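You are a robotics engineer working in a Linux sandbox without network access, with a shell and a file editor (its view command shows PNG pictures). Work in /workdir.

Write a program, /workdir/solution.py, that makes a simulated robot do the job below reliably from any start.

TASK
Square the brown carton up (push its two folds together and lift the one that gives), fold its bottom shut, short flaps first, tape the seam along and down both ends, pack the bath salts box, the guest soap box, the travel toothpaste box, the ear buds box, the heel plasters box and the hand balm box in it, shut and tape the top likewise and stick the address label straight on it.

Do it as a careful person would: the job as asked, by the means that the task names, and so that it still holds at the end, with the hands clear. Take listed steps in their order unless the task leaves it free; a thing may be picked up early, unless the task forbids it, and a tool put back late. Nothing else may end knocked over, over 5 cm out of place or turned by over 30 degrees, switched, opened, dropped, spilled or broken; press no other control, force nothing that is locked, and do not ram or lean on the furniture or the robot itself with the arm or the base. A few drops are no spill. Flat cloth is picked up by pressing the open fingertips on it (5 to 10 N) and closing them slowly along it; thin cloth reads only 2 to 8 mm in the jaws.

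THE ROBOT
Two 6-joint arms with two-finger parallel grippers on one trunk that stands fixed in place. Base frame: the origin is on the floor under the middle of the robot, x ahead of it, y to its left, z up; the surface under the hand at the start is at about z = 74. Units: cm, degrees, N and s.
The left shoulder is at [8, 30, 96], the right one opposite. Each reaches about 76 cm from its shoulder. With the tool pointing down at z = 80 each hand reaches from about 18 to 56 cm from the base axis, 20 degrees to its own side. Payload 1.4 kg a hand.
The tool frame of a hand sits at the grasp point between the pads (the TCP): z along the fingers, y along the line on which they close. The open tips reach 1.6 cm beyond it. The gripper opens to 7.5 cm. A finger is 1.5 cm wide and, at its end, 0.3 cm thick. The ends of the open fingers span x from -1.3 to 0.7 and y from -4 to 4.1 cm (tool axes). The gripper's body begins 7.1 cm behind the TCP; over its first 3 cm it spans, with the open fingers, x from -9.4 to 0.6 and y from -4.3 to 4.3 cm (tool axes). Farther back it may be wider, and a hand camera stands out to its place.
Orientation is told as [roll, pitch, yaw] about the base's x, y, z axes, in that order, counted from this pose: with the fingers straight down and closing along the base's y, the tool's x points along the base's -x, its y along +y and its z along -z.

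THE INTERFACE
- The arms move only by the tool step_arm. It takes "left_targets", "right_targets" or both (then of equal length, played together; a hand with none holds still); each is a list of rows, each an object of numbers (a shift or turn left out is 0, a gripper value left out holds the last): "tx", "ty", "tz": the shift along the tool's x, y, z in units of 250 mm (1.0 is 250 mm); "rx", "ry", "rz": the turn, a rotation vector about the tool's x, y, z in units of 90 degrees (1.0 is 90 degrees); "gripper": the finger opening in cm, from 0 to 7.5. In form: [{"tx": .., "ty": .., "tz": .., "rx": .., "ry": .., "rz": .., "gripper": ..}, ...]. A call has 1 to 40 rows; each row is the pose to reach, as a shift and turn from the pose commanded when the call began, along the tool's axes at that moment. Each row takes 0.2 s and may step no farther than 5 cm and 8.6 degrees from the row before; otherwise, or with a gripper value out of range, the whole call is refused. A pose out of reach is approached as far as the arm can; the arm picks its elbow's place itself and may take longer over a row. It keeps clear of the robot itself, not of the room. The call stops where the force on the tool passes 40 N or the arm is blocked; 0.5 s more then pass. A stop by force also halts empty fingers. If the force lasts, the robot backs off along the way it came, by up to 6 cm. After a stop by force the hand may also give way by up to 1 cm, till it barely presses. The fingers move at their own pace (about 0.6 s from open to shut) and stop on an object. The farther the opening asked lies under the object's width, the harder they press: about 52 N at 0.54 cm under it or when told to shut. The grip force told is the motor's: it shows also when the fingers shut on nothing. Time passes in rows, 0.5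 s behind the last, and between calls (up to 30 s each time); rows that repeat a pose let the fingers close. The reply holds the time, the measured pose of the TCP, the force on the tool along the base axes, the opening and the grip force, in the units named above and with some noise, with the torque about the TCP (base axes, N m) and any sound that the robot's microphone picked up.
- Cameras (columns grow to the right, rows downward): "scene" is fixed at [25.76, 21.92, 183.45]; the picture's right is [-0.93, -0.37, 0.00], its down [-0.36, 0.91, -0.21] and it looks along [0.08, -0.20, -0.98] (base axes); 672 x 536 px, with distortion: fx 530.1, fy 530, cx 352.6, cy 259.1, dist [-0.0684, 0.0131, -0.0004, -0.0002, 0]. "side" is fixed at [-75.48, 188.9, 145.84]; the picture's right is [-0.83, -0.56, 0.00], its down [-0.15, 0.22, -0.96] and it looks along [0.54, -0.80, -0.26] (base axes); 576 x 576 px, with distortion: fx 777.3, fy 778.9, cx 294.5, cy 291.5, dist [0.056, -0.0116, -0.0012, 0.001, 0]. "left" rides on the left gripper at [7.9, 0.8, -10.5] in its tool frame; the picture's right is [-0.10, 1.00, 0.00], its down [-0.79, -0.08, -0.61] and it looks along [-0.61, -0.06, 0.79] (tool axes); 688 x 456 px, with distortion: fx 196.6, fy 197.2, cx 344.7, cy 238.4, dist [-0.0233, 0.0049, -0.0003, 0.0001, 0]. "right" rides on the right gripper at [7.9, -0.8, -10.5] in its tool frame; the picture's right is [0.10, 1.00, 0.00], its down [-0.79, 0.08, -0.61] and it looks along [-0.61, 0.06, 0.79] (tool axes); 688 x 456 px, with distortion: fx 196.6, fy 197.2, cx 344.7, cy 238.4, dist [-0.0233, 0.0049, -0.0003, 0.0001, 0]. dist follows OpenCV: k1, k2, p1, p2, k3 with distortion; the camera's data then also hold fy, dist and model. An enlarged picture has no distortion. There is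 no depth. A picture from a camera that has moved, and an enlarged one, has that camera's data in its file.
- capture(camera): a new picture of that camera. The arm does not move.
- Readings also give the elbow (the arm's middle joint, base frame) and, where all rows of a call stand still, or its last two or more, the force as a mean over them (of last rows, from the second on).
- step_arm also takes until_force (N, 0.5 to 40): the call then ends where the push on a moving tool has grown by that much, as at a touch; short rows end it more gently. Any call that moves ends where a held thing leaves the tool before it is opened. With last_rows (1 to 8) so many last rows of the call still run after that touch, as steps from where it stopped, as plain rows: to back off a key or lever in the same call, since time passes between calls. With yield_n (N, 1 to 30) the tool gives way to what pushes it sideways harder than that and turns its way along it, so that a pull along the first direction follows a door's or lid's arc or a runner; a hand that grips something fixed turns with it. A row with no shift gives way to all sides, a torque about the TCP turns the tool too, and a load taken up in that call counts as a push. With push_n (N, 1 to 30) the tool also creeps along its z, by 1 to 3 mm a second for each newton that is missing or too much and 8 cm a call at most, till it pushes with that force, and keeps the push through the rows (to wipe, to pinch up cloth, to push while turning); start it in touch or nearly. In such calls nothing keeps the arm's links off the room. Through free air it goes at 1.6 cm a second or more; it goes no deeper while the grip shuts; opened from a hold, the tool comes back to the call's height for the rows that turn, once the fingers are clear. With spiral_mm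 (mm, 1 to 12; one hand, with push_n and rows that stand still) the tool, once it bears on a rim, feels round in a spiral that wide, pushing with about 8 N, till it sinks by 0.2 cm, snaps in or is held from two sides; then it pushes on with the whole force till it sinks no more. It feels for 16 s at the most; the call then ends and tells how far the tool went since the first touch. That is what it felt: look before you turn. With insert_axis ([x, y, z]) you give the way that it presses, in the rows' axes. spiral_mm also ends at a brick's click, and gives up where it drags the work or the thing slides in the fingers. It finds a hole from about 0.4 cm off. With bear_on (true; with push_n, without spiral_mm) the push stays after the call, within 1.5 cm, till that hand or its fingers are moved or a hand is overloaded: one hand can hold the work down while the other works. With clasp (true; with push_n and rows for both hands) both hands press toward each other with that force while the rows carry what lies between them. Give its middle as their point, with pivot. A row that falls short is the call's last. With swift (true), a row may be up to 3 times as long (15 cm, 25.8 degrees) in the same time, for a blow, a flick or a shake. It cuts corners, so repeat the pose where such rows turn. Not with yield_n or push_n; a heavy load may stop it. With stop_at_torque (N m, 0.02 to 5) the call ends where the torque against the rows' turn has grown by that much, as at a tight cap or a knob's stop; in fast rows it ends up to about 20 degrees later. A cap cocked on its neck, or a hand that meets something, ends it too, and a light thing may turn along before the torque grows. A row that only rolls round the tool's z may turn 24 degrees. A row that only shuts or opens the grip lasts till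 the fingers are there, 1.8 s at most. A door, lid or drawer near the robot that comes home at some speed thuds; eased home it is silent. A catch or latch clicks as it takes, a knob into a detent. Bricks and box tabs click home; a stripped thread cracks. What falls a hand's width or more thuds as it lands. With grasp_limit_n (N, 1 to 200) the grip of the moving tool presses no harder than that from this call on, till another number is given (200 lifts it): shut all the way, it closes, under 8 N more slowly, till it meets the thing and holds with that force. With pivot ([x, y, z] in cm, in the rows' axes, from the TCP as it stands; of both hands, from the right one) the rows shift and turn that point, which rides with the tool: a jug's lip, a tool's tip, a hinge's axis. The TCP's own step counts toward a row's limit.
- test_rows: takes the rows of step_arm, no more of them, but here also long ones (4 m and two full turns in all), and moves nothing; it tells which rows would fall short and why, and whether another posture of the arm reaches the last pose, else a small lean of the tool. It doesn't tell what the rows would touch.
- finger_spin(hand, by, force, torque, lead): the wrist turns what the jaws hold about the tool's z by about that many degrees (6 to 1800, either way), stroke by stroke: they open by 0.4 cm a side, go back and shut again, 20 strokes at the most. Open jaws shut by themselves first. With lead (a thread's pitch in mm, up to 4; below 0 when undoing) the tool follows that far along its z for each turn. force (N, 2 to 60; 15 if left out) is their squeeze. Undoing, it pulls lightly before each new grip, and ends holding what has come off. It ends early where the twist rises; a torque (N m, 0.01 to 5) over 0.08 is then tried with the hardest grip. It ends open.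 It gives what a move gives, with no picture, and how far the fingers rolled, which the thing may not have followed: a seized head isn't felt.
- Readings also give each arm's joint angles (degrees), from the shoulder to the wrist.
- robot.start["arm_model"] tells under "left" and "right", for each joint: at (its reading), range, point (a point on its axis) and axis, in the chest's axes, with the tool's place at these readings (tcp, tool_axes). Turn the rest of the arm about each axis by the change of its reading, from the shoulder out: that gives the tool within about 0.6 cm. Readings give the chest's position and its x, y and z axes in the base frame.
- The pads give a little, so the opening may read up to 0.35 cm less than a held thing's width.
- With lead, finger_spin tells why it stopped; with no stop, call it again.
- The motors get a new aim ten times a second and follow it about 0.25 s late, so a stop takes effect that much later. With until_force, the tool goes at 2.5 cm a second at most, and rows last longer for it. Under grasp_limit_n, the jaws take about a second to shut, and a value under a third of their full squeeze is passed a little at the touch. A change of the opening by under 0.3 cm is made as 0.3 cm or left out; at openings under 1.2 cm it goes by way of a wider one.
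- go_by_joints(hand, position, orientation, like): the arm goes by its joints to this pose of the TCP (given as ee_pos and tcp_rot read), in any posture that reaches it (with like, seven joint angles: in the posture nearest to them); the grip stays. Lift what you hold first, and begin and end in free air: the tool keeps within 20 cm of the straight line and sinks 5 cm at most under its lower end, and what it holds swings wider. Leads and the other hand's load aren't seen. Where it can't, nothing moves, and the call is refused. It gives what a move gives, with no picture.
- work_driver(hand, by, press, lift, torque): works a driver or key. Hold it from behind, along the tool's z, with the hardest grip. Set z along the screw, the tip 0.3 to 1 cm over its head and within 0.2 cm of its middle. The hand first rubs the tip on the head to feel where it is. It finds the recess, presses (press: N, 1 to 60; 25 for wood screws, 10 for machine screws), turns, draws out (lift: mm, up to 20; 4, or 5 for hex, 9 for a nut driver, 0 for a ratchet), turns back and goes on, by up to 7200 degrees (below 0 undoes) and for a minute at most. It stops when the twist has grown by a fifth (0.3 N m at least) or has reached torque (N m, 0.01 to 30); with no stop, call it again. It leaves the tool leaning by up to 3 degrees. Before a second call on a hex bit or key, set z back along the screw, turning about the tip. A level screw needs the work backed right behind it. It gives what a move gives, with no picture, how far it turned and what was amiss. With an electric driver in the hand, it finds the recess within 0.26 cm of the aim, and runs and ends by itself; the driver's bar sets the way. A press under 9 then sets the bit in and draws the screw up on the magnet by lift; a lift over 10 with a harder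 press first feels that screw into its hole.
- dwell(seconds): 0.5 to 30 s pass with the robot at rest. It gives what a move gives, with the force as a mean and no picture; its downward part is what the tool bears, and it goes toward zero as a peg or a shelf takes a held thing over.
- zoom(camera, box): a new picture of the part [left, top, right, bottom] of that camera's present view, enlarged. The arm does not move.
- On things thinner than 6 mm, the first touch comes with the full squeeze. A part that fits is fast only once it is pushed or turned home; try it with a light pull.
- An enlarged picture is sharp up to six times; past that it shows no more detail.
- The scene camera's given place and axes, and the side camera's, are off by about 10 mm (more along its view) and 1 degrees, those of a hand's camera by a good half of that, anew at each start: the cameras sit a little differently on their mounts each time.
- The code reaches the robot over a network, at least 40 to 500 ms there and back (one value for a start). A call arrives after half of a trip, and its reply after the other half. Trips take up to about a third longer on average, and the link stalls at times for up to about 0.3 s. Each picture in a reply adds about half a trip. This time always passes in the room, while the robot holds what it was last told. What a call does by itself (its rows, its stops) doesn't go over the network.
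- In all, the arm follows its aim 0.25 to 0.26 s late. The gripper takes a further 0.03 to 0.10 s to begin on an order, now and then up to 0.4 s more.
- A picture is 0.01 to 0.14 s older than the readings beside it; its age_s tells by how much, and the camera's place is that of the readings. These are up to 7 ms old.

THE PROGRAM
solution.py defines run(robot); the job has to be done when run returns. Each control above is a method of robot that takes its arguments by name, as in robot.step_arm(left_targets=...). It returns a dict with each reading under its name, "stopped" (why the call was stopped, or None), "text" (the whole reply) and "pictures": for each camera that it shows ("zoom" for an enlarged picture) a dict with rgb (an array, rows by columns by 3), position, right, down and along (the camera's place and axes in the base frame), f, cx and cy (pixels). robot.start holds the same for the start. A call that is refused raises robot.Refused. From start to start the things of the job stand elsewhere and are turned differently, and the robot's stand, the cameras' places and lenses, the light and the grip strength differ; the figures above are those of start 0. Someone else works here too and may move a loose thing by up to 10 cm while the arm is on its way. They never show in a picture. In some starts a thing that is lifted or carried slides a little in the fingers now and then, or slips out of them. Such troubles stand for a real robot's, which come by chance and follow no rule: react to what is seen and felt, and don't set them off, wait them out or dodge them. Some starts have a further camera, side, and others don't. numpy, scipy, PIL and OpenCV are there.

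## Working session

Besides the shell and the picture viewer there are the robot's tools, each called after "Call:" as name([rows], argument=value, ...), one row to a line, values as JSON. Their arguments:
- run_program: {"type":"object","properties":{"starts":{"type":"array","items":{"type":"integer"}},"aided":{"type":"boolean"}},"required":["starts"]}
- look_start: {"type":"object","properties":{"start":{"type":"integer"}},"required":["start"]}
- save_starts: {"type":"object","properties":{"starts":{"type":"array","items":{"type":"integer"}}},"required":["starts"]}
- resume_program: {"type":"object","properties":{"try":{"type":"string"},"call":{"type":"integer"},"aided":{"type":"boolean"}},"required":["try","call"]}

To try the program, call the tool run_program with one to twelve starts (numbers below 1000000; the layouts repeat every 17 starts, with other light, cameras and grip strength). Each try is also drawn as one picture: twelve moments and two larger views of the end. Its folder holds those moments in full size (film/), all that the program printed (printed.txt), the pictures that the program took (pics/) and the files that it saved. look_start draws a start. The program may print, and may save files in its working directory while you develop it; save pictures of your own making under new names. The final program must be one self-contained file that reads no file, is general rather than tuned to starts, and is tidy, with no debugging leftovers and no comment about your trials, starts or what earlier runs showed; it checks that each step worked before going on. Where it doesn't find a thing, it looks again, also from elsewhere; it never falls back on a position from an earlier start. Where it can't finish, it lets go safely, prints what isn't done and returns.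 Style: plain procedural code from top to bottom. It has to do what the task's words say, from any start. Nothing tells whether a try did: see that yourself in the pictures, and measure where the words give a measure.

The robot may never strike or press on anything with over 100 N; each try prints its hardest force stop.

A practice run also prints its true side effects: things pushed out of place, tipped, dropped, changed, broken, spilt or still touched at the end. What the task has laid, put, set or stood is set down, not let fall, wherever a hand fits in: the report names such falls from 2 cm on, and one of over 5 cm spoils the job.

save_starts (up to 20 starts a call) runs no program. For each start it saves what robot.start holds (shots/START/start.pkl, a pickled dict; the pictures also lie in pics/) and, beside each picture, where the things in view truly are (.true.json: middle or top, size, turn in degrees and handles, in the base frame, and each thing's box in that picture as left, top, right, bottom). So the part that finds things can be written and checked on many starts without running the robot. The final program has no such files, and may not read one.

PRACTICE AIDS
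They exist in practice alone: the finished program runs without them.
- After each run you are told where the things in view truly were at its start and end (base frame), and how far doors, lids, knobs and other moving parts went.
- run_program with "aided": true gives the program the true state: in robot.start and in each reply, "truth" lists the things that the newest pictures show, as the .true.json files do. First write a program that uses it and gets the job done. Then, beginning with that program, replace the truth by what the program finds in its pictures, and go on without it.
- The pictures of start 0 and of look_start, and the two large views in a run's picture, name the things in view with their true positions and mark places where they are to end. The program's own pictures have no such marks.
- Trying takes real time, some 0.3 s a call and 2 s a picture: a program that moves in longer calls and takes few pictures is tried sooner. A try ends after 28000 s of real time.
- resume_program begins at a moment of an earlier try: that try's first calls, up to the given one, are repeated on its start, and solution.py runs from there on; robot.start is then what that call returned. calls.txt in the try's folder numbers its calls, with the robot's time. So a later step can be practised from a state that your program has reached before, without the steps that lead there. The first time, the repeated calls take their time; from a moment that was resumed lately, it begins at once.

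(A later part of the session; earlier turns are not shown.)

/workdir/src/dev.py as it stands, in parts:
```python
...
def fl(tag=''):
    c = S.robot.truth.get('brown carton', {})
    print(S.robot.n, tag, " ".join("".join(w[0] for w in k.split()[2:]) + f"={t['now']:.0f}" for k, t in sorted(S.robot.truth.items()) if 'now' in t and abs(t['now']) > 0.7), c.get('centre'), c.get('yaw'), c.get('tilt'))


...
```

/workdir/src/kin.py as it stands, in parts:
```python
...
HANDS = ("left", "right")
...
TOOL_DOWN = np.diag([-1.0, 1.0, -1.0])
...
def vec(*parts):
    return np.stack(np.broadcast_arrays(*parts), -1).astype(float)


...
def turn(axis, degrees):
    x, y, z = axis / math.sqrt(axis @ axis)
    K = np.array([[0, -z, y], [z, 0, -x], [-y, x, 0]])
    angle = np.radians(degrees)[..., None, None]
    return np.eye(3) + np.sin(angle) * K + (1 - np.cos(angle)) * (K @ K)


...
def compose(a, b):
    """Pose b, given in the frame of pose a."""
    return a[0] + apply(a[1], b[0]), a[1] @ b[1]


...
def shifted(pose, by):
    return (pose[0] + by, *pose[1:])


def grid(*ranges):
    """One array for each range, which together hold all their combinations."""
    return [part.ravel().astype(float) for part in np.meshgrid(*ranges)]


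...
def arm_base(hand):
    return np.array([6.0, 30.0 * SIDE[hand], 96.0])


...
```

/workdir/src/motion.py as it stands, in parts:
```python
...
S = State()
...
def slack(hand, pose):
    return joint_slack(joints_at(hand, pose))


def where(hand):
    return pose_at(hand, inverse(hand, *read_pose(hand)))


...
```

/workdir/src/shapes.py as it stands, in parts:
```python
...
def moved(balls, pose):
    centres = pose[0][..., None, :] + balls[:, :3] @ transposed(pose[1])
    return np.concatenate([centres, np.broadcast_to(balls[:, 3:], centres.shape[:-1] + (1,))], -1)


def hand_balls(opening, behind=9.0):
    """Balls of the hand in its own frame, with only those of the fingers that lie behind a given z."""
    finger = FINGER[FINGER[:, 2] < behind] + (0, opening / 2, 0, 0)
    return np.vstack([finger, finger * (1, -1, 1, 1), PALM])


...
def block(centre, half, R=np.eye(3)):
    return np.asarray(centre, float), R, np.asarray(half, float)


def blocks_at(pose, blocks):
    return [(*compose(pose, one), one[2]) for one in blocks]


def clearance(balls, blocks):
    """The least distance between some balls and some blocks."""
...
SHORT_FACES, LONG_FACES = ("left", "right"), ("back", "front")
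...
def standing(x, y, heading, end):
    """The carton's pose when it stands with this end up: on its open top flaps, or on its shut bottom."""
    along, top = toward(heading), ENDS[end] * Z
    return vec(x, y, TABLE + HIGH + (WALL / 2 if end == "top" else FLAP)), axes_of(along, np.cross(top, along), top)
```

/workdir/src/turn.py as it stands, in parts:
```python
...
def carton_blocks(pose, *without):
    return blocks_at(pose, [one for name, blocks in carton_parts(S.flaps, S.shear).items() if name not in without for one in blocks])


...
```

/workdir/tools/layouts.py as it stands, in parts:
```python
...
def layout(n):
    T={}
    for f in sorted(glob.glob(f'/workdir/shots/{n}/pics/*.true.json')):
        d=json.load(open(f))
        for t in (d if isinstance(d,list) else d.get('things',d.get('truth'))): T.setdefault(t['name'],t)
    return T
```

```bash
cd /workdir && cat src/fold.py
```

```text
# ---------------------------------------------------------------- folding flaps

TIP_BALL = vec(-0.2, 0, 1.1)
FORK, SPREAD = 3.5, 6.5
BREAK_ANGLES = (0, 15, 30, 45, 60, 75, 90)
BREAK_REACH = (6.0, 6.0, 6.2, 6.3, 6.0, 5.6, 5.3)
INTO_PINCH, OVER_FLAP = -1.2 * Z, 3.0 * Z


def with_tip(pose, push, tip=TIP_BALL):
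    """The same pose, pushing with the fingertips."""
    return placed(point_of(pose, tip), pose[1], tip, push)


def facing(face):
    pair = SHORT_FACES if face in SHORT_FACES else LONG_FACES
    return pair[face == pair[0]]


def outward(face):
    return S.pose["carton"][1] @ wall_frame(face, S.shear)[1]


def seam_direction():
    """The way that the tape runs: along the carton, from the robot's right to its left."""
    along = S.pose["carton"][1][:, 0]
    return along * np.sign(along[1])


def faces_for_hands(pair):
    """The face of a pair that lies on each hand's side."""
    left = max(pair, key=lambda face: outward(face)[1])
    return {"left": left, "right": facing(left)}


def note_flaps(pair, end, angle):
    S.flaps.update({(face, end): angle for face in pair})
    note_carton(S.pose["carton"], S.shear)


def flap_spot(face, end, angle, reach=None):
    """Where the middle of the fingertips lies when they touch a flap's outer face, and that face's normal."""
    pose = compose(S.pose["carton"], flap_frame(face, end, angle, S.shear))
    reach = np.interp(angle, BREAK_ANGLES, BREAK_REACH) if reach is None else reach
    return point_of(pose, vec(0, reach, 0.6 + WALL / 2)), pose[1][:, 2]


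def folded_with(face, end):
    """A flap and those that it comes to lie on."""
    return [(face, end)] + [(short, end) for short in SHORT_FACES if face in LONG_FACES]


def flap_blocks(face, end, angle):
    return blocks_at(S.pose["carton"], [flap_block(face, end, angle, S.shear)])


def touches(hand, spot, normal, touched, blocks, rival, R=ORIENTATIONS, opening=0.0):
    """All poses with the fingertips at a spot on some blocks' face, and their margins."""
    R = R[R[:, :, 2] @ normal < -0.25]
    poses = spot - R @ TIP_BALL, R
    return poses, np.minimum(margin(hand, poses, hand_balls(opening, 1.0), blocks, rival),
                             3 * clearance(moved(hand_balls(opening, -1.0), poses), touched))


def best_touch(hand, spot, normal, rival, R=ORIENTATIONS, opening=0.0):
    """The pose that presses most squarely on a spot of the carton and leaves room, and its margin."""
    poses, margins = touches(hand, spot, normal, room(), room(*CARTON_PARTS), rival, R, opening)
    margins = np.minimum(margins, slack(hand, shifted(poses, 3 * normal)) / 6)
    k = np.argmax(np.minimum(margins, 2.0) - poses[1][:, :, 2] @ normal)
    return pick(poses, k), margins[k]


def ghost(spot, out):
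    """Balls about where a hand will be that reaches for a spot from outside and above."""
    return np.array([(*(spot + d * unit(out + 1.5 * Z)), d / 3) for d in (1, 4, 8, 12)])


def push_flap(hand, face, end, path, tip, holding):
    """Fold a flap as hard as it takes, while the other hand backs the light carton."""
    helper, out = other(hand), outward(face)
    push, held = 4.0 if face in SHORT_FACES else 6.0, where(helper)[0]
    for pose, angle in zip(path[1:], BREAK_ANGLES[1:]):
        normal = flap_spot(face, end, angle)[1]
        for _ in range(4):
            move(**{hand: [with_tip(pose, -push * normal, tip)], helper: [with_tip(holding, push * (normal @ out) * out)]}, step=1.0)
            slid = (where(helper)[0] - held) @ out
            lag = (point_of(where(hand), tip) - point_of(pose, tip) - slid * out) @ normal + 0.08 * push
            push = np.clip(push + 1.8 * (lag - 0.4), 2.0, 18.0)
            if lag < 1.0:
                break


def fork_tip(flip):
    return vec(-0.2, flip * (FORK / 2 + 0.15), 1.3)


def fork_options(hand, face, end, angle, flip, rival, leans):
    """Poses in which the open fingers straddle a flap at this angle and the outer one's pad bears on it, and their margins."""
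    slant, lean = grid(range(-60, 61, 6), leans)
    c, s = cos_sin(slant)
    R = S.pose["carton"][1] @ flap_frame(face, end, lean)[1] @ tool(vec(s, -c, 0), flip * Z)
    spot, normal = flap_spot(face, end, angle)
    poses = spot - 0.3 * normal - R @ fork_tip(flip), R
    margins = margin(hand, poses, hand_balls(FORK), room(*folded_with(face, end)), rival)
    return poses, margins if angle else np.minimum(margins, slack(hand, shifted(poses, OVER_FLAP)) / 6 + 0.5)


def plan_fork(hand, face, end, rival, first=(0,), later=range(-40, 1, 8)):
    """The pinch of a flap, the poses that fold it with the outer finger, and their least margin."""
    plans = [smoothest(hand, [fork_options(hand, face, end, angle, flip, rival, later if angle else first) for angle in BREAK_ANGLES])
             for flip in (1, -1)]
    path, least = max(plans, key=lambda plan: plan[1])
    return shifted(path[0], (FORK / 2 - 0.15 - WALL / 2) * outward(face) + INTO_PINCH), path, least


def fork_flap(hand, face, end, path, holding):
    """Let go of a pinched flap and fold it."""
    fingers(**{hand: FORK})
    move(**{hand: path[:1]}, step=1.0)
    push_flap(hand, face, end, path, fork_tip(np.sign(path[0][1][:, 1] @ outward(face))), holding)


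def plan_short_breaks(end):
    """For each hand the pinch of its short flap and the poses that fold it, and the least margin."""
    faces = faces_for_hands(SHORT_FACES)
    rival = ghost(flap_spot(faces["right"], end, 0)[0], np.zeros(3))
    pinch, paths, margins = {}, {}, {}
    for hand in ("left", "right", "left"):
        pinch[hand], paths[hand], margins[hand] = plan_fork(hand, faces[hand], end, rival)
        rival = body_balls(hand, pinch[hand], hand_balls(0))
    return pinch, paths, min(margins.values())


def break_short_flaps(end):
    """Fold the short flaps for the first time, each while the other is pinched, which keeps the carton square."""
    faces = faces_for_hands(SHORT_FACES)
    note_carton(S.pose["carton"])
    pinch, paths, least = plan_short_breaks(end)
    print("break short", least.round(1), *[desc(h, paths[h][k]) for h in HANDS for k in (0, -1)])
    for hand in HANDS:
        go(hand, shifted(pinch[hand], OVER_FLAP - INTO_PINCH))
    fingers(left=5, right=5)
    move([pinch["left"]], [pinch["right"]], step=1.0)
    for hand in HANDS:
        fingers(5, **{hand: 0 for hand in HANDS})
        fork_flap(hand, faces[hand], end, paths[hand], pinch[other(hand)])
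        move(**{hand: paths[hand][:1:-1] + [pinch[hand]] * (hand == "left"), other(hand): [pinch[other(hand)]]}, step=1.5)
    fingers(left=FORK)
    lift(OVER_FLAP - INTO_PINCH, *HANDS)
    note_flaps(SHORT_FACES, end, 30.0)


OVERBEND = (-5, 30, 60, 90, 120, 148)


def plan_overbend(end):
    """For each hand the poses that press its short flap deep into the carton, and the least margin."""
    faces = faces_for_hands(SHORT_FACES)
    blocks = room(*[(face, end) for face in SHORT_FACES])
    rivals = [ghost(flap_spot(faces["right"], end, angle)[0], outward(faces["right"])) for angle in OVERBEND]
    paths, margins = {}, {}
    for hand in 2 * HANDS:
        face = faces[hand]
        paths[hand], margins[hand] = smoothest(hand, [
            touches(hand, *flap_spot(face, end, angle, 5.0 + 2 * (angle < 0)), flap_blocks(face, end, max(angle, 30)), blocks, rival)
            for angle, rival in zip(OVERBEND, rivals)])
        rivals = [body_balls(hand, pose, hand_balls(0, 1.0)) for pose in paths[hand]]
    return paths, min(margins.values())


def overbend_short_flaps(end):
    """Press both short flaps in so far and so long that they spring back to about level."""
    faces = faces_for_hands(SHORT_FACES)
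    paths, least = plan_overbend(end)
    print("overbend", least.round(1), *[desc(h, paths[h][k]) for h in HANDS for k in (0, -1)])
    fingers(left=0, right=0)
    for hand in HANDS:
        go(hand, paths[hand][0])
    move(**{hand: [with_tip(pose, -min(3, angle / 30) * flap_spot(faces[hand], end, angle)[1])
                   for pose, angle in zip(paths[hand], OVERBEND)] for hand in HANDS}, step=1.0)
    rest(20); fl("held")
    move(**{hand: paths[hand][:0:-1] for hand in HANDS}, step=1.5)
    note_flaps(SHORT_FACES, end, 90.0)


def side_touches(spot, normal, touched, blocks, rival):
    """The right hand touches a long side with both fingers, side by side, so that the carton cannot swivel."""
    R = aim(heading_of(seam_direction()) - 90, np.arange(30, 80, 5), np.zeros(10))
    return touches("right", spot, normal, touched, blocks, rival, R, SPREAD)


def plan_long_breaks(end):
    """The left hand's pinch and poses for the far flap, the right one's for the near flap and wall, and the least margin."""
    faces = faces_for_hands(LONG_FACES)
    far, near = faces["left"], faces["right"]
    stop, out = flap_spot(near, end, 0, -0.8)
    pinch, far_path, least = plan_fork("left", far, end, ghost(stop, 3 * out))
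    rival = body_balls("left", pinch, hand_balls(0))
    _, near_path, also = plan_fork("right", near, end, rival, (-16, -24, -32), (-16, -24, -32))
    blocks = room("walls", *folded_with(near, end))
    backing, third = smoothest("right", [side_touches(stop + d * out, out, room(), blocks, rival) for d in (2.5, 0)])
    return pinch, far_path, near_path, backing, min(least, also, third)


def break_long_flaps(end):
    """Fold each long flap down and hold it till its crease gives; they spring back about half way."""
    faces = faces_for_hands(LONG_FACES)
    pinch, far_path, near_path, backing, least = plan_long_breaks(end)
    print("break long", least.round(1), desc("left", pinch), desc("left", far_path[-1]), desc("right", near_path[0]), desc("right", near_path[-1]), desc("right", backing[1]))
    fingers(left=5, right=FORK)
    go("left", shifted(pinch, OVER_FLAP - INTO_PINCH))
    go("right", shifted(near_path[0], OVER_FLAP + outward(faces["right"])))
    move([pinch], [shifted(near_path[0], outward(faces["right"]))], step=1.0)
    fingers(5, left=0)
    fork_flap("right", faces["right"], end, near_path, pinch)
    move([pinch], [with_tip(near_path[-1], -8 * Z)])
    rest(15)
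    move(right=near_path[:0:-1], step=1.5); fl("back")
    note_flaps([faces["right"]], end, 53.0)
    fingers(right=SPREAD)
    go("right", backing[0])
    move(right=backing[1:], step=0.8)
    fork_flap("left", faces["left"], end, far_path[:5], backing[1])
    move([far_path[3], far_path[2], shifted(far_path[2], 4 * Z)], backing[::-1], step=1.5)
    note_flaps([faces["left"]], end, 37.0)


def drag_by_far_flap(end, target):
    """Pinch the far long flap and slide the carton to a pose."""
    start, far = S.pose["carton"], faces_for_hands(LONG_FACES)["left"]
    grips = compose(flap_frame(far, end, 0, S.shear), pinches(1.5))
    margins = np.minimum(margin("left", compose(start, grips), hand_balls(5), room((far, end))), slack("left", compose(target, grips)) / 6)
    grip = pick(grips, np.argmax(np.minimum(margins, slack("left", shifted(compose(start, grips), OVER_FLAP - INTO_PINCH)) / 6)))
    fingers(left=5)
    go("left", shifted(compose(start, grip), OVER_FLAP - INTO_PINCH))
    move([compose(start, grip)], step=1.0)
    fingers(5, left=0)
    move([compose(between(start, target, t), grip) for t in np.linspace(0, 1, 5)], step=1.0, swing=3.0, hold=2)
    fingers(left=4)
    lift(OVER_FLAP - INTO_PINCH, "left")
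    note_carton(target, S.shear)


def pinches(depth, alongs=(0.0,)):
    """Ways to pinch a flap, in its own frame: anywhere along it, slanted within its plane and either way round."""
    along, slant, flip = grid(alongs, range(-60, 61, 6), (1, -1))
    c, s = cos_sin(slant)
    return vec(along, FLAP - depth, 0), tool(vec(s, -c, 0), vec(0, 0, flip))


def carry_by_short_flaps(end, target):
    """Pinch both short flaps, set the carton down at a pose and pull it square."""
    faces = faces_for_hands(SHORT_FACES)
    start, grips, paths = S.pose["carton"], pinches(1.3), {}
    flaps = lambda hand, t: compose(between(start, target, t), flap_frame(faces[hand], end, 0, S.shear + t * (91 - S.shear)))
    for hand in HANDS:
        own = [one for name, blocks in carton_parts(S.flaps).items() if name != (faces[hand], end) for one in blocks]
        first = compose(flaps(hand, 0), grips)
        margins = np.minimum.reduce([margin(hand, first, hand_balls(5), room((faces[hand], end))), slack(hand, shifted(first, OVER_FLAP - INTO_PINCH)) / 6,
                             margin(hand, compose(flaps(hand, 1), grips), hand_balls(3), room(*CARTON_PARTS) + blocks_at(target, own))])
        k = np.argmax(np.minimum(margins, 2.5) - abs(grips[1][:, 0, 2]))
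        paths[hand] = [shifted(compose(flaps(hand, t), pick(grips, k)), 0.5 * Z * (0 < t < 1)) for t in np.linspace(0, 1, 7)]
    for hand in HANDS:
        go(hand, shifted(paths[hand][0], OVER_FLAP - INTO_PINCH))
    fingers(left=5, right=5)
    move(**{hand: paths[hand][:1] for hand in HANDS}, step=1.0)
    fingers(5, left=0, right=0)
    move(**paths, step=1.0, hold=2)
    fingers(left=4, right=4)
    lift(OVER_FLAP - INTO_PINCH, *HANDS)
    note_carton(target)
```

```bash
cd /workdir && cat src/tape.py src/turn.py; cat tmp/p.py; cat exp/e43.py; cat build.py tools/lib.py tools/layouts.py tools/last.sh
```

```text
# ---------------------------------------------------------------- the tape gun

# The gun's frame: x from the handle to the roll, y to the blade's side, z up as it lies.
ROLLER, ROLL, ROLLER_RADIUS = vec(14.17, -5.05, 0), vec(3.6, 0.9, 0), 1.2
GUN_WEIGHT, GUN_CENTRE = 4.3, vec(3, -0.5, 0)
GUN_BODY = np.array([(*(ROLL + 3.4 * toward(a) + z * Z), 2.0) for a in range(0, 360, 40) for z in (-1, 1)]
                    + [(x, -1.7, -0.6, 1.6) for x in (-14, -11.5, -9, -6.5, -4)])
GUN_NOSE = np.array([(*(ROLLER + z * Z), ROLLER_RADIUS) for z in (-1.6, 0, 1.6)] + [(11.5, -3.2, -2, 1.2), (9.5, -2.2, -2, 1.6)])
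GUN_BLOCKS = [block((-9, -1.7, -0.6), (6.4, 1.1, 1.6)), block(ROLL, (5.2, 5.2, 2.9)), block((12, -3.7, 0), (3.4, 2.6, 2.9))]


def gun_axes(travel, tilt):
    """The gun upright over its roller, its handle tilted ahead by an angle."""
    c, s = cos_sin(vec(tilt))
    return axes_of(-s * travel - c * Z, s * Z - c * travel, np.cross(Z, travel))


def roller_spot(end, along, down):
    """The roller's middle when it lies at a distance along the seam and below its place on top of the carton."""
    return S.pose["carton"][0] + along * seam_direction() + (HIGH + WALL / 2 + ROLLER_RADIUS - down) * Z


def holding_gun(grip, roller, axes):
    return compose((roller - axes @ ROLLER, axes), grip)


GUN_GRIPS = {"plain": (vec(-6, -1.7, -0.6), aim(0, 20)), "reversed": (vec(-6, -1.7, -0.6), aim(0, 10, 180))}


def note_gun(pose):
    S.pose["gun"], S.blocks["gun"] = pose, blocks_at(pose, GUN_BLOCKS)


def take_gun(grip):
    """Take the gun by its handle and raise it a little."""
    pose = compose(S.pose["gun"], grip)
    fingers(right=5.5)
    go("right", shifted(pose, -6 * pose[1][:, 2]))
    move(right=[pose], step=1.0, hold=1)
    fingers(5, right=0)
    del S.blocks["gun"]
    S.carried["right"] = moved(np.vstack([GUN_BODY, GUN_NOSE]), invert(grip))
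    S.load["right"] = GUN_WEIGHT, point_of(invert(grip), GUN_CENTRE)
    move(right=[shifted(pose, 2.5 * Z)], step=1.0)


def lay_gun(grip, target):
    pose = compose(target, grip)
    go("right", shifted(pose, 2.5 * Z))
    move(right=[pose], step=0.6)
    del S.load["right"], S.carried["right"]
    move(right=[pose], hold=1)
    fingers(right=5.5)
    move(right=[shifted(pose, -6 * pose[1][:, 2])])
    note_gun(target)


def straddle(along, lean):
    """The left hand's pose with a fingertip on each long flap."""
    R = aim(heading_of(-seam_direction()), lean)
    return roller_spot(None, along, ROLLER_RADIUS - 0.5) - R @ TIP_BALL, R


def rolling(along, down, tilt, push=np.zeros(3)):
    """The right hand's pose with the gun's roller at a place on the seam, where it exerts a force."""
    grip = GUN_GRIPS["reversed"]
    return placed(roller_spot(None, along, down), gun_axes(seam_direction(), tilt) @ grip[1], point_of(invert(grip), ROLLER), push)


END_WALL = LONG + ROLLER_RADIUS
LAST_WALL = ((9.5, 0, 30), (END_WALL + 1, -1, 55), (END_WALL, 7, 55), (END_WALL, 7, 35))


def gun_and_arm(pose):
    local = np.vstack([hand_balls(2.2), moved(np.vstack([GUN_BODY, GUN_NOSE]), invert(GUN_GRIPS["reversed"]))])
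    return body_balls("right", pose, local)


def plan_hold():
    """The left hand's pose that presses on the carton's top while the gun works on the last wall, and its margin."""
    rival = np.vstack([gun_and_arm(rolling(*stage)) for stage in LAST_WALL])
    heading, lean, along = grid(range(-130, -50, 10), (36, 46, 56), (-4, 0, 4))
    R = aim(heading, lean)
    poses = roller_spot(None, along[:, None], ROLLER_RADIUS - 0.5) + 5 * np.cross(seam_direction(), Z) - R @ TIP_BALL, R
    margins = margin("left", poses, hand_balls(0, 1.0), room(*CARTON_PARTS), rival)
    k = np.argmax(margins)
    return margins[k], pick(poses, k), along[k]


def hold_flaps_down(end):
    """Press both long flaps shut with the left hand, a finger on each."""
    pose, aside = straddle(6, 50), np.cross(seam_direction(), Z)
    fingers(left=7.5)
    go("left", shifted(pose, 7 * Z + 0.8 * aside))
    move([with_tip(shifted(pose, 3.5 * Z + 0.8 * aside), -4 * Z), with_tip(shifted(pose, 1.5 * Z), -10 * Z), with_tip(pose, -20 * Z)], step=0.7)
    note_flaps(LONG_FACES, end, 90.0)


def tape_seam():
    """Roll tape up the first end wall, along the seam and down the last wall, and cut it there."""
    ahead, down = 6 * seam_direction(), -6 * Z
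    go("right", rolling(-END_WALL - 2.5, 4.2, 10))
    move(right=[rolling(-END_WALL, 4.2, 10), rolling(-END_WALL, 4.2, 10, ahead)], step=0.6, hold=3); gt('press')
    move(right=[rolling(-END_WALL, 2.2, 10, ahead), rolling(-END_WALL, 2.2, 10)], step=0.6); gt('up')
    move(right=[rolling(-END_WALL - 0.5, -1, 10), rolling(-10.2, -1, 10), rolling(-10.2, 0, 10)], step=0.6, hold=1); gt('over')
    move(right=[rolling(-10.2, 0, 10, down), rolling(1, 0, 10, down)], step=0.6); gt('half')
    pose = straddle(6, 50)
    move([pose, shifted(pose, 3 * Z + 2 * seam_direction())], step=1.0)
    fingers(left=0)
    go("left", (vec(35, 35, 105), aim(-10, 30)))
    move(right=[rolling(9.5, 0, 30, down)], step=0.6); gt('9.5')
    checkpoint('top')
    last_wall()


def last_wall():
    ahead, down = 6 * seam_direction(), -6 * Z
    least, pose, *_ = plan_hold(); print('hold', least, _, desc('left', pose))
    go("left", shifted(pose, 3 * Z))
    move([pose, with_tip(pose, -22 * Z)], step=0.8)
    move(right=[rolling(9.5, 0, 30), rolling(10, -1, 35), rolling(END_WALL + 1, -1, 55), rolling(END_WALL + 1, 2.4, 55), rolling(END_WALL, 2.4, 55)], step=0.7); gt('wall')
    move(right=[rolling(END_WALL, 2.4, 55, -ahead)], step=0.5, hold=1); gt('press')
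    move(right=[rolling(END_WALL, 7.5, 55, -ahead)], step=0.5, hold=1); gt('down'); snap('a', roller_spot(None, 8, 3), 35)
    checkpoint('down')
    for tilt in (48, 41, 34, 27):
        move(right=[rolling(END_WALL, 7.5, tilt, -ahead)], step=0.5, hold=1); gt(tilt)
    move(right=[rolling(END_WALL + 1, 7.5, 27), rolling(END_WALL + 4, 5, 27), rolling(END_WALL + 2, -8, 20)], step=1.0); gt('off')
    move([pose, shifted(pose, 4 * Z)])


# ---------------------------------------------------------------- turning the carton over

def carton_blocks(pose, *without):
    return blocks_at(pose, [one for name, blocks in carton_parts(S.flaps, S.shear).items() if name not in without for one in blocks])


def lowest(pose):
    return min(centre[2] - abs(R[2]) @ half for centre, R, half in carton_blocks(pose))


def tumble(start, angle, place, spin=0.0, clear=0.0):
    """The carton's poses as it is turned about its long axis on the table, while it slides to a place and spins about the vertical."""
    poses = []
    for t in np.linspace(0, 1, 1 + round(abs(angle) / 15)):
        pose = start[0] + t * (place - start[0]) * (1, 1, 0), turn(Z, t * spin) @ start[1] @ turn(X, t * angle)
        poses.append(shifted(pose, (TABLE + clear * (0 < t < 1) - lowest(pose)) * Z))
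    return poses


def best_grip(hand, grips, poses, opening, touched):
    """Of some grips in the carton's frame the one that leaves most room through all its poses, and that margin."""
    margins = [margin(hand, compose(pose, grips), hand_balls(opening), room(*CARTON_PARTS)) for pose in poses]
    margins.append(2 * clearance(moved(hand_balls(opening, -0.5), compose(poses[0], grips)), carton_blocks(poses[0], *touched)))
    for pose in (poses[0], poses[-1]):
        place, R = compose(pose, grips)
        margins.append(slack(hand, (place - 4.5 * R[:, :, 2], R)) / 6)
    least = np.minimum.reduce(margins)
    k = np.argmax(np.minimum(least, 2.5) + 0.05 * np.mean(margins, 0))
    return pick(grips, k), least[k]


def backed_off(pose, by=4.5):
    return shifted(pose[:2], -by * pose[1][:, 2])


def carry(hand, grip, poses):
    """Lead the pinched carton through its poses and let go of it."""
    move(**{hand: [compose(pose, grip) for pose in poses[1:]]}, step=1.2, swing=4.0, hold=2); fl('carried'); show('', [hand])
    fingers(**{hand: 3.0})
    note_carton(poses[-1], S.shear)


def lay_on_side(place, spin):
    """Pinch the far top flap by its end, past the short flap, and lay the carton on its near wall."""
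    start, far = S.pose["carton"], faces_for_hands(LONG_FACES)["left"]
    poses = tumble(start, 90 if far == "back" else -90, place, spin, clear=0.2)
    inward = -seam_direction()
    pinch = point_of(compose(start, flap_frame(far, "top", 0, S.shear)), 3.2 * Y) - 10.3 * inward, aim(heading_of(inward), 50, 180)
    grip = compose(invert(start), pinch)
    spot = roller_spot(None, -1, ROLLER_RADIUS - 0.5) + 5 * outward(far)
    press, also = best_touch("left", spot, Z, body_balls("right", pinch, hand_balls(3.0)) + (0, 0, 0, 3))
    print("lay", also, desc("right", pinch), desc("right", compose(poses[-1], grip)), desc("left", press))
    fingers(right=3.0, left=0)
    go("right", shifted(pinch, -4.5 * inward + Z))
    go("left", shifted(press, 3 * Z))
    move([press, with_tip(press, -22 * Z)], step=0.8); fl('pressed')
    move(right=[shifted(pinch, -2.5 * inward), with_tip(pinch, 6 * inward)], step=0.6, hold=2); fl('in'); show(); snap('a', start[0], 45)
    fingers(5, right=0)
    move([press], [pinch], step=0.8); fl('pinched'); show()
    lift(4 * Z, "left")
    park("left")
    carry("right", grip, poses); snap('b', start[0], 45)
    move(right=[backed_off(compose(poses[-1], grip), 5)], step=1.0)


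def raise_carton(face, end, angle, place, spin=0.0):
    """Pinch the upper long flap of the lying carton and stand it up."""
    poses = tumble(S.pose["carton"], angle, place, spin, clear=0.2)
    grip, least = best_grip("left", compose(flap_frame(face, end, 0, S.shear), pinches(1.5, (-4, 0, 4))), poses, 4.0, [(face, end)])
    pinch = compose(poses[0], grip)
    print("raise", least, grip[0], desc("left", pinch), desc("left", compose(poses[-1], grip)))
    fingers(left=4.0)
    go("left", backed_off(pinch, 5.5))
    move([pinch], step=1.0)
    fingers(5, left=0)
    carry("left", grip, poses)
    lift(OVER_FLAP - INTO_PINCH, "left")
exec(open('tools/lib.py').read())
S.flaps={(f,'bottom'):90 for f in SHORT_FACES+LONG_FACES}
FLOOR=-4.5
SIZE={'A':(8.8,5.2,4),'B':(8.2,5.2,3),'C':(11.5,3.4,2.8),'D':(7.8,4.8,3.8),'E':(7.5,5,2.4),'F':(4.8,5.6,4)}
def options(size,slot):
    x,y,z,yaw=slot
    s,lam,flip,sig=grid(np.linspace(-1,1,5)*(size[0]/2-1.9),range(-25,26,5),(0,180),range(-20,21,5))
    Rg=turn(Z,flip)@turn(Y,-lam)@TOOL_DOWN
    pg=vec(s,0,size[2]/2-1.3)-Rg@vec(-0.3,0,1.6)
    Rb=turn(Z,yaw)@turn(X,sig)
    pb=vec(x,y,FLOOR+z+0.3+abs(Rb[:,2])@np.array(size)/2)
    return compose((pb,Rb),(pg,Rg)),(s,lam,flip,sig)
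def evaluate(layout,spot=None,hand=None):
    C=(np.zeros(3),np.eye(3)) if spot is None else standing(*spot,'top')
    blocks=carton_blocks(C,*[(f,'bottom') for f in SHORT_FACES+LONG_FACES]); out=[]
    for name,slot in layout:
        P,par=options(SIZE[name],slot); P=compose(C,P)
        m=clearance(moved(hand_balls(SIZE[name][1]+0.7,0.0),P),blocks)
        if hand: m=np.minimum(m,slack(hand,P)/6); m=np.minimum(m,slack(hand,shifted(P,5*Z))/6+0.5)
        k=np.argmax(m-0.01*abs(par[3])); out.append(f"{name} {m[k]:.1f} ({par[0][k]:.1f} l{par[1][k]:.0f} f{par[2][k]:.0f} s{par[3][k]:.0f})")
        blocks=blocks+blocks_at(C,[block((slot[0],slot[1],FLOOR+slot[2]+SIZE[name][2]/2),np.array(SIZE[name])/2,turn(Z,slot[3]))])
    print(spot,hand,' '.join(out))
S.shear=90
T=[('C',(0,-4.8,0,0)),('B',(-7.2,2.4,0,90)),('E',(7.2,2.6,0,90)),('A',(0,2.3,0,90)),('D',(0,3,4,90)),('F',(0,-4.4,3.4,90))]
U=[('B',(-7.6,2.4,0,90)),('E',(7.7,2.6,0,90)),('C',(-2.7,1,0,90)),('A',(2.2,2.4,0,90)),('F',(2.2,-4.7,0,90)),('D',(1.2,2.5,4,90))]
if __name__=='__main__':
  for L in (T,U): evaluate(L)
  for sign in (1,-1):
    L=[(n,(s[0],sign*s[1],s[2],s[3])) for n,s in T]
    for spot,hand in (((45,5,-30),'left'),((42,8,-30),'left'),((48,-7,-25),'right'),((44,-12,25),'right'),((43,-2,0),'left'),((43,-2,0),'right')): evaluate(L,spot,hand)
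def main():
    end='top'
    S.flaps.update({(f,'top'):82 for f in SHORT_FACES})
    note_carton(standing(47.2,-5.85,-26,'top'),87.4)
    lift(5*Z,*HANDS)
    go('left',(vec(35,25,102),aim(-10,30))); go('right',(vec(35,-25,102),aim(10,30)))
    global move
    m0=move
    def move(*a,**k):
        r=m0(*a,**k)
        if k.get('step',2)<=1.5: fl()
        return r
    break_long_flaps(end); fl('done'); snap('a',S.pose['carton'][0],45)
#!/usr/bin/env python3
"""build.py exp.py [checkpoint.pkl] -> solution.py (dev build)"""
import sys, os, pickle, base64
parts = [p.strip() for p in open('src/ORDER').read().split()]
src = ''.join(open(f'src/{p}.py').read() for p in parts) + open('src/dev.py').read()
resume = 'None'
if len(sys.argv) > 2:
    raw = open(sys.argv[2], 'rb').read()
    n = pickle.loads(raw)[0]
    print('resume', os.path.dirname(sys.argv[2]), 'call', n)
    resume = f'__import__("base64").b64decode({base64.b64encode(raw)!r})'
src += '\n\n' + open(sys.argv[1]).read()
src += f'''

def run(robot):
    resume = {resume}
    dev_begin(robot, resume)
    if not resume:
        dev_cams(robot)
    try:
        main()
    except Exception:
        traceback.print_exc(file=__import__("sys").stdout)
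    checkpoint("end")
'''
open('solution.py', 'w').write(src)
compile(src, 'solution.py', 'exec')
import os
os.chdir('/workdir')
_src=''.join(open(f'src/{p}.py').read() for p in open('src/ORDER').read().split())+open('src/dev.py').read()
exec(compile(_src,'lib','exec'))
S.flaw={h:np.zeros(18) for h in HANDS}; S.goal,S.load,S.carried,S.pose,S.blocks,S.flaps={},{},{},{},{},{}
import json,glob
def layout(n):
    T={}
    for f in sorted(glob.glob(f'/workdir/shots/{n}/pics/*.true.json')):
        d=json.load(open(f))
        for t in (d if isinstance(d,list) else d.get('things',d.get('truth'))): T.setdefault(t['name'],t)
    return T
#!/bin/bash
# last.sh cols width pattern : montage of the last run's snapshots
P=$(ls -d /workdir/runs/* | sort -V | tail -1); python3 /workdir/tools/mont.py /workdir/tmp/a.png ${1:-2} ${2:-0} $(ls -tr $P/s_${3:-}*.png | sort -V)
```

```bash
cd /workdir && cat > tmp/p.py <<'EOF'
exec(open('tools/lib.py').read())
S.flaps={(f,'bottom'):90 for f in SHORT_FACES+LONG_FACES}
FLOOR=-4.5
SIZE={'A':(8.8,5.2,4),'B':(8.2,5.2,3),'C':(11.5,3.4,2.8),'D':(7.8,4.8,3.8),'E':(7.5,5,2.4),'F':(5.6,4.8,4),'G':(4.8,5.6,4)}
DROP=1.3;DEPTH=1.3
def options(size,slot):
    x,y,z,yaw=slot
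    s,lam,flip,sig=grid(np.linspace(-1,1,5)*(size[0]/2-1.9),range(-30,31,4),(0,180),range(-20,21,4))
    Rg=turn(Z,flip)@turn(Y,-lam)@TOOL_DOWN
    pg=vec(s,0,size[2]/2-DEPTH)-Rg@vec(-0.3,0,1.6)
    Rb=turn(Z,yaw)@turn(X,sig)
    pb=vec(x,y,FLOOR+z+DROP+size[2]/2+0*s)
    return compose((pb,Rb),(pg,Rg)),(s,lam,flip,sig)
def evaluate(layout,spot=None,hands=(None,)):
  for hand in hands:
    C=(np.zeros(3),np.eye(3)) if spot is None else standing(*spot,'top')
    blocks=carton_blocks(C,*[(f,'bottom') for f in SHORT_FACES+LONG_FACES]); out=[]
    for name,slot in layout:
        P,par=options(SIZE[name],slot); P=compose(C,P)
        m=clearance(moved(hand_balls(SIZE[name][1]+0.7,0.0),P),blocks)
        if hand: m=np.minimum(m,slack(hand,P)/6); m=np.minimum(m,slack(hand,shifted(P,5*Z))/6+0.5)
        k=np.argmax(m-0.01*abs(par[3])); out.append(f"{name} {m[k]:.1f}"+(f" ({par[0][k]:.1f} l{par[1][k]:.0f} f{par[2][k]:.0f} s{par[3][k]:.0f})" if spot is None else ''))
        blocks=blocks+blocks_at(C,[block((slot[0],slot[1],FLOOR+slot[2]+SIZE[name][2]/2),np.array(SIZE[name])/2,turn(Z,slot[3]))])
    print(spot,hand,' '.join(out))
S.shear=90
T=[('C',(0,-4.8,0,0)),('B',(-7.2,2.4,0,90)),('E',(7.2,2.6,0,90)),('A',(0,2.3,0,90)),('D',(0,3,4,90)),('G',(0,-4.4,3.4,90))]
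if __name__=='__main__':
  evaluate(T)
  for n in 'ABCDEF':
    for yaw in (0,30,60,90):
      row=[]
      for x,y in ((0,0),(0,2),(0,3.5),(0,4.5),(5.5,0),(5.5,2),(5.5,3.5),(7.3,0),(7.3,2.4)):
        if yaw in(30,60) and (x,y) not in((0,0),(5.5,0),(5.5,2)): continue
        P,par=options(SIZE[n],(x,y,0,yaw))
        m=clearance(moved(hand_balls(SIZE[n][1]+0.7,0.0),P),carton_blocks((np.zeros(3),np.eye(3)),*[(f,'bottom') for f in SHORT_FACES+LONG_FACES]))
        row.append(f"({x},{y}):{m.max():.1f}")
      if n in 'ACE': print(n,yaw,*row)
EOF
python3 tmp/p.py
```

```text
None None C 0.6 (0.0 l-2 f180 s-20) B -0.3 (-2.2 l10 f180 s12) E -0.3 (-0.9 l10 f180 s-12) A 0.7 (2.5 l-6 f180 s0) D 2.2 (-2.0 l18 f180 s0) G 2.2 (0.0 l-2 f0 s0)
A 0 (0,0):1.2 (0,2):1.1 (0,3.5):0.8 (0,4.5):0.4 (5.5,0):1.7 (5.5,2):1.5 (5.5,3.5):0.8 (7.3,0):1.7 (7.3,2.4):1.1
A 30 (0,0):-0.0 (5.5,0):0.3 (5.5,2):0.4
A 60 (0,0):-0.0 (5.5,0):-0.0 (5.5,2):0.5
A 90 (0,0):0.2 (0,2):0.7 (0,3.5):1.1 (0,4.5):0.9 (5.5,0):0.1 (5.5,2):0.5 (5.5,3.5):0.8 (7.3,0):-0.1 (7.3,2.4):0.2
C 0 (0,0):1.5 (0,2):1.4 (0,3.5):1.1 (0,4.5):0.7 (5.5,0):1.5 (5.5,2):1.4 (5.5,3.5):1.0 (7.3,0):1.4 (7.3,2.4):1.2
C 30 (0,0):0.3 (5.5,0):0.3 (5.5,2):0.8
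C 60 (0,0):-0.2 (5.5,0):-0.2 (5.5,2):0.1
C 90 (0,0):-0.3 (0,2):0.3 (0,3.5):0.2 (0,4.5):0.3 (5.5,0):-0.3 (5.5,2):0.3 (5.5,3.5):0.2 (7.3,0):-0.3 (7.3,2.4):-0.1
E 0 (0,0):0.9 (0,2):0.9 (0,3.5):0.8 (0,4.5):0.2 (5.5,0):1.4 (5.5,2):1.0 (5.5,3.5):0.5 (7.3,0):1.1 (7.3,2.4):0.7
E 30 (0,0):-0.3 (5.5,0):-0.3 (5.5,2):0.3
E 60 (0,0):-0.4 (5.5,0):-0.4 (5.5,2):-0.3
E 90 (0,0):-0.3 (0,2):-0.3 (0,3.5):-0.3 (0,4.5):-0.2 (5.5,0):-0.3 (5.5,2):-0.3 (5.5,3.5):-0.3 (7.3,0):-0.3 (7.3,2.4):-0.3
```

```bash
cd /workdir && cat > tmp/p2.py <<'EOF'
exec(open('tmp/p.py').read().split("if __name__")[0])
def options(size,slot):
    x,y,z,yaw=slot
    s,lam,flip,sig,pit=grid(np.linspace(-1,1,3)*(size[0]/2-END),range(-30,31,5),(0,180),range(-20,21,5),PIT)
    Rg=turn(Z,flip)@turn(Y,-lam)@TOOL_DOWN
    pg=vec(s,0,size[2]/2-DEPTH)-Rg@vec(-0.3,0,1.6)
    Rb=turn(Z,yaw)@turn(X,sig)@turn(Y,pit)
    low=abs(Rb[:,2])@np.array(size)/2
    pb=vec(x,y,FLOOR+z+np.where(low+0.2>DROP+size[2]/2+0.4,-9,np.maximum(DROP+size[2]/2,low+0.2)))
    return compose((pb,Rb),(pg,Rg)),(s,lam,flip,sig)
for END,PIT in ((1.9,(0,)),(1.3,(0,)),(1.3,(-20,-10,0,10,20))):
  for a,b in ((0,0),(-25,0),(0,-25),(-25,-25)):
    S.flaps['back','top']=a; S.flaps['front','top']=b
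    print(END,len(PIT),a,b,end=' '); evaluate(T)
EOF
python3 tmp/p2.py
```

```text
1.9 1 0 0 None None C 0.3 (0.0 l-5 f0 s-20) B -0.3 (-2.2 l10 f180 s15) E -0.2 (0.0 l0 f180 s-15) A 0.6 (2.5 l-10 f180 s0) D 2.0 (-2.0 l20 f180 s0) G 2.0 (0.0 l0 f0 s0)
1.9 1 -25 0 None None C 0.3 (0.0 l-5 f0 s-20) B -0.2 (0.0 l-5 f180 s15) E -0.2 (0.0 l0 f180 s-15) A 1.1 (2.5 l-10 f180 s0) D 3.4 (0.0 l0 f180 s0) G 2.5 (0.5 l5 f0 s0)
1.9 1 0 -25 None None C 0.3 (0.0 l-5 f0 s-20) B -0.3 (-2.2 l20 f180 s15) E -0.3 (1.9 l10 f180 s-15) A 0.9 (2.5 l0 f180 s0) D 2.7 (0.0 l15 f180 s0) G 2.3 (0.5 l0 f0 s0)
1.9 1 -25 -25 None None C 0.3 (0.0 l-5 f0 s-20) B -0.3 (2.2 l-15 f180 s15) E -0.3 (1.9 l10 f180 s-15) A 1.1 (2.5 l-15 f180 s0) D 3.2 (0.0 l0 f180 s0) G 2.5 (0.5 l5 f0 s0)
1.3 1 0 0 None None C 0.4 (-4.5 l20 f180 s-20) B -0.3 (2.8 l-10 f180 s15) E -0.2 (0.0 l0 f180 s-15) A 0.9 (3.1 l-10 f180 s0) D 2.0 (-2.6 l20 f180 s0) G 2.1 (1.1 l5 f0 s0)
1.3 1 -25 0 None None C 0.4 (-4.5 l20 f180 s-20) B -0.2 (0.0 l-5 f180 s15) E -0.2 (0.0 l0 f180 s-15) A 1.3 (3.1 l-15 f180 s0) D 3.4 (0.0 l0 f180 s0) G 2.6 (1.1 l15 f0 s0)
1.3 1 0 -25 None None C 0.4 (-4.5 l20 f180 s-20) B -0.2 (2.8 l-5 f180 s15) E -0.3 (-2.5 l25 f180 s-15) A 1.0 (3.1 l0 f180 s0) D 2.7 (0.0 l15 f180 s0) G 2.2 (1.1 l5 f0 s0)
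1.3 1 -25 -25 None None C 0.4 (-4.5 l20 f180 s-20) B -0.2 (2.8 l-5 f180 s15) E -0.3 (-2.5 l20 f0 s-20) A 1.1 (3.1 l-15 f180 s0) D 3.2 (0.0 l0 f180 s0) G 2.6 (1.1 l15 f0 s0)
1.3 5 0 0 None None C 0.7 (4.5 l20 f0 s-20) B 0.3 (2.8 l-30 f0 s-20) E 0.0 (2.5 l-30 f0 s20) A 1.8 (3.1 l15 f180 s0) D 2.4 (-2.6 l0 f180 s0) G 2.2 (0.0 l20 f0 s0)
1.3 5 -25 0 None None C 0.7 (4.5 l20 f0 s-20) B 0.3 (2.8 l-5 f180 s20) E 0.0 (2.5 l-30 f0 s20) A 2.1 (3.1 l10 f180 s0) D 3.5 (0.0 l10 f180 s0) G 2.7 (1.1 l0 f0 s0)
1.3 5 0 -25 None None C 0.7 (4.5 l20 f0 s-20) B 0.3 (2.8 l-30 f0 s-20) E 0.0 (2.5 l-30 f0 s20) A 1.7 (3.1 l15 f180 s0) D 2.8 (0.0 l-5 f180 s0) G 2.5 (1.1 l-20 f0 s0)
1.3 5 -25 -25 None None C 0.7 (4.5 l20 f0 s-20) B 0.3 (2.8 l-30 f0 s-20) E 0.0 (2.5 l-30 f0 s20) A 1.9 (3.1 l10 f180 s0) D 3.4 (0.0 l-20 f180 s-5) G 2.7 (1.1 l-15 f0 s0)
```

```bash
cd /workdir && cat > tmp/p3.py <<'EOF'
exec(open('tmp/p2.py').read().split("for END,PIT")[0])
END=1.4
for PIT in ((0,),(-20,-10,0,10,20)):
  for xb,y in ((6.6,2.4),(6.2,2.4),(6.6,1.8),(6.2,1.5)):
    L=[('C',(0,-4.6,0,0)),('B',(-xb,y,0,90)),('E',(xb,y+0.3,0,90)),('A',(0,2.2,0,90))]
    print(len(PIT),xb,y,end=' '); evaluate(L)
EOF
python3 tmp/p3.py
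```

```text
1 6.6 2.4 None None C 0.4 (-4.3 l20 f180 s-20) B -0.0 (2.7 l-15 f180 s15) E -0.2 (2.4 l-15 f180 s-10) A 0.9 (3.0 l-10 f180 s0)
1 6.2 2.4 None None C 0.4 (-4.3 l20 f180 s-20) B 0.1 (2.7 l-15 f180 s10) E -0.2 (2.4 l-15 f180 s-10) A 0.9 (3.0 l-10 f180 s0)
1 6.6 1.8 None None C 0.4 (-4.3 l20 f180 s-20) B -0.1 (2.7 l-10 f180 s10) E -0.3 (-2.4 l10 f0 s-10) A 0.9 (3.0 l-10 f180 s0)
1 6.2 1.5 None None C 0.4 (-4.3 l20 f180 s-20) B -0.1 (2.7 l-10 f180 s10) E -0.3 (2.4 l0 f180 s-5) A 0.9 (3.0 l-10 f180 s0)
5 6.6 2.4 None None C 0.7 (4.3 l20 f0 s-20) B 0.2 (2.7 l0 f180 s15) E -0.1 (2.4 l-5 f180 s-15) A 1.6 (3.0 l20 f180 s0)
5 6.2 2.4 None None C 0.7 (4.3 l20 f0 s-20) B 0.3 (2.7 l0 f180 s10) E -0.0 (2.4 l-5 f180 s-10) A 1.6 (3.0 l20 f180 s0)
5 6.6 1.8 None None C 0.7 (4.3 l20 f0 s-20) B 0.2 (2.7 l0 f180 s15) E -0.2 (2.4 l-5 f180 s-10) A 1.6 (3.0 l20 f180 s0)
5 6.2 1.5 None None C 0.7 (4.3 l20 f0 s-20) B -0.0 (2.7 l0 f180 s10) E -0.1 (2.4 l20 f180 s-5) A 1.6 (3.0 l20 f180 s0)
```

```bash
cd /workdir && cat > tmp/p4.py <<'EOF'
exec(open('tmp/p2.py').read().split("for END,PIT")[0])
END=1.5; PIT=(0,)
N=[('E',(6.9,-3.2,0,0)),('C',(4.9,4.0,0,0)),('B',(-6.5,3.2,0,0)),('D',(-1.1,-3.2,0,0)),('G',(0.8,4.6,2.8,90)),('A',(0,-2.7,3.8,90))]
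evaluate(N)
PIT=(-15,0,15); evaluate(N); PIT=(0,)
for sign in (1,-1):
    L=[(n,(s[0],sign*s[1],s[2],s[3])) for n,s in N]
    print(sign)
    for spot in ((44,-14,-67),(44,-10,-60),(46,-8,-60),(44,-8,-45),(42,-8,-60),(48,-7,-28)): evaluate(L,spot,('right',))
    for spot in ((44,5,57),(44,0,-70),(44,0,-90),(42,0,-90)): evaluate(L,spot,HANDS)
EOF
python3 tmp/p4.py
```

```text
None None E 0.5 (-2.2 l-20 f180 s-20) C 0.8 (-4.2 l-5 f180 s20) B 0.5 (2.6 l-20 f0 s20) D 1.0 (-2.4 l-15 f0 s-20) G 1.8 (-0.9 l5 f180 s0) A 2.0 (0.0 l10 f0 s0)
None None E 0.8 (0.0 l20 f0 s-15) C 0.8 (-4.2 l-5 f180 s20) B 0.5 (2.6 l-20 f0 s20) D 1.0 (2.4 l10 f180 s-15) G 2.0 (-0.9 l-15 f180 s0) A 2.2 (0.0 l25 f0 s0)
1
(44, -14, -67) right E 0.5 C 0.8 B 0.5 D 1.0 G -0.4 A 2.0
(44, -10, -60) right E 0.5 C 0.8 B 0.5 D 0.6 G -0.4 A 2.0
(46, -8, -60) right E 0.2 C 0.8 B 0.5 D 0.6 G -0.4 A 2.0
(44, -8, -45) right E 0.5 C 0.8 B 0.5 D 0.6 G -0.4 A 2.0
(42, -8, -60) right E 0.5 C 0.8 B 0.5 D 1.0 G -0.4 A 2.0
(48, -7, -28) right E 0.2 C 0.6 B 0.5 D 0.5 G -0.4 A 2.0
(44, 5, 57) left E 0.5 C 0.7 B 0.3 D 1.0 G 1.8 A 1.8
(44, 5, 57) right E 0.2 C 0.1 B -0.1 D -0.1 G 1.8 A 1.7
(44, 0, -70) left E 0.2 C 0.6 B 0.3 D 0.3 G 0.1 A 2.0
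(44, 0, -70) right E -0.0 C 0.8 B 0.5 D 0.5 G -0.4 A 2.0
(44, 0, -90) left E 0.2 C 0.7 B 0.5 D 0.3 G -0.4 A 2.0
(44, 0, -90) right E -0.2 C 0.8 B 0.3 D 0.5 G -0.4 A 2.0
(42, 0, -90) left E 0.2 C 0.7 B 0.5 D 0.3 G -0.4 A 2.0
(42, 0, -90) right E -0.2 C 0.8 B 0.3 D 0.5 G -0.4 A 2.0
-1
(44, -14, -67) right E 0.5 C 0.8 B 0.5 D 1.0 G 1.8 A 1.8
(44, -10, -60) right E 0.5 C 0.8 B 0.5 D 1.0 G 1.8 A 1.8
(46, -8, -60) right E 0.5 C 0.6 B 0.3 D 1.0 G 1.8 A 1.8
(44, -8, -45) right E 0.5 C 0.8 B 0.3 D 1.0 G 1.8 A 1.8
(42, -8, -60) right E 0.5 C 0.8 B 0.5 D 1.0 G 1.8 A 1.8
(48, -7, -28) right E 0.2 C 0.4 B -0.1 D 1.0 G 1.8 A 1.8
(44, 5, 57) left E 0.2 C 0.8 B 0.5 D 0.6 G -0.4 A 2.0
(44, 5, 57) right E 0.2 C 0.1 B -0.1 D -0.1 G 1.8 A 2.0
(44, 0, -70) left E 0.2 C 0.1 B -0.1 D 0.5 G 1.8 A 1.8
(44, 0, -70) right E 0.5 C 0.6 B 0.5 D 1.0 G 1.8 A 1.8
(44, 0, -90) left E 0.2 C 0.1 B -0.1 D 1.0 G 1.8 A 1.8
(44, 0, -90) right E 0.5 C -0.2 B 0.3 D 0.6 G 1.8 A 1.8
(42, 0, -90) left E 0.2 C 0.1 B 0.1 D 1.0 G 1.8 A 1.8
(42, 0, -90) right E 0.5 C -0.1 B 0.3 D 0.6 G 1.8 A 1.8
```

```bash
cd /workdir && cat > tmp/lay.py <<'EOF'
exec(open('tools/lib.py').read()); exec(open('tools/layouts.py').read())
K=3.6
def px(p): return (int((70-p[1])*K), int((90-p[0])*K))
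ims=[]
for n in range(17):
    T=layout(n); im=np.full((int(82*K),int(140*K),3),255,np.uint8)
    def rect(c,s,yaw,col,th=-1):
        P=[np.array(c[:2])+(turn(Z,yaw)@vec(a*s[0]/2,b*s[1]/2,0))[:2] for a,b in((1,1),(1,-1),(-1,-1),(-1,1))]
        P=np.array([px(p) for p in P],np.int32)
        cv2.fillPoly(im,[P],col) if th<0 else cv2.polylines(im,[P],True,col,th)
    for name,t in T.items():
        if 'size' not in t or 'centre' not in t: continue
        col=(200,0,0) if name.endswith(' box') else (200,160,100) if 'carton' in name else (150,150,150)
        if name.startswith('brown carton '): continue
        rect(t['centre'],t['size'],t.get('yaw',0),col)
    rect((49,-7),(22.7,15.7),-24,(0,0,255),1); rect((42,-19),(22.7,15.7),-68,(0,160,0),1)
    for h in HANDS: cv2.circle(im,px(arm_base(h)),int(48*K),(180,180,180),1)
    cv2.putText(im,str(n),(5,20),0,0.7,(0,0,0),2); cv2.rectangle(im,(0,0),(im.shape[1]-1,im.shape[0]-1),(0,0,0),1)
    ims.append(im)
    if n==0: print({k:(t.get('centre'),t.get('size')) for k,t in T.items()})
ims.append(ims[0]*0)
Image.fromarray(np.vstack([np.hstack(ims[i:i+3]) for i in range(0,18,3)])).save('tmp/a.png')
EOF
python3 tmp/lay.py
```

```text
{'brown carton': ([39.8, 4.5, 74.2], [22.0, 10.1, 0.4]), 'bath salts box': ([43.3, 26.3, 76.0], [8.8, 5.2, 4.0]), 'brown carton inside': (None, [20.8, 13.8]), 'guest soap box': ([31.6, 27.5, 75.5], [8.2, 5.2, 3.0]), 'travel toothpaste box': ([60.0, 16.1, 75.4], [11.5, 3.4, 2.8]), 'ear buds box': ([63.2, 4.4, 75.9], [7.8, 4.8, 3.8]), 'heel plasters box': ([38.9, 44.4, 75.2], [7.5, 5.0, 2.4]), 'hand balm box': ([27.3, -25.2, 76.0], [5.6, 4.8, 4.0]), 'address label': ([63.1, 33.4, 81.5], [7.6, 11.4, 0.0]), 'brown carton left bottom flap': ([30.7, 3.1, 74.8], None), 'brown carton front bottom flap': ([32.2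, -0.1, 74.2], None), 'brown carton left wall': ([38.0, 7.5, 74.8], None), 'brown carton back bottom flap': ([40.0, -12.9, 75.1], None), 'brown carton left top flap': ([45.3, 11.9, 74.8], None), 'brown carton back wall': ([47.6, -8.3, 75.1], None), 'brown carton front top flap': ([47.4, 9.1, 74.2], None)}
```

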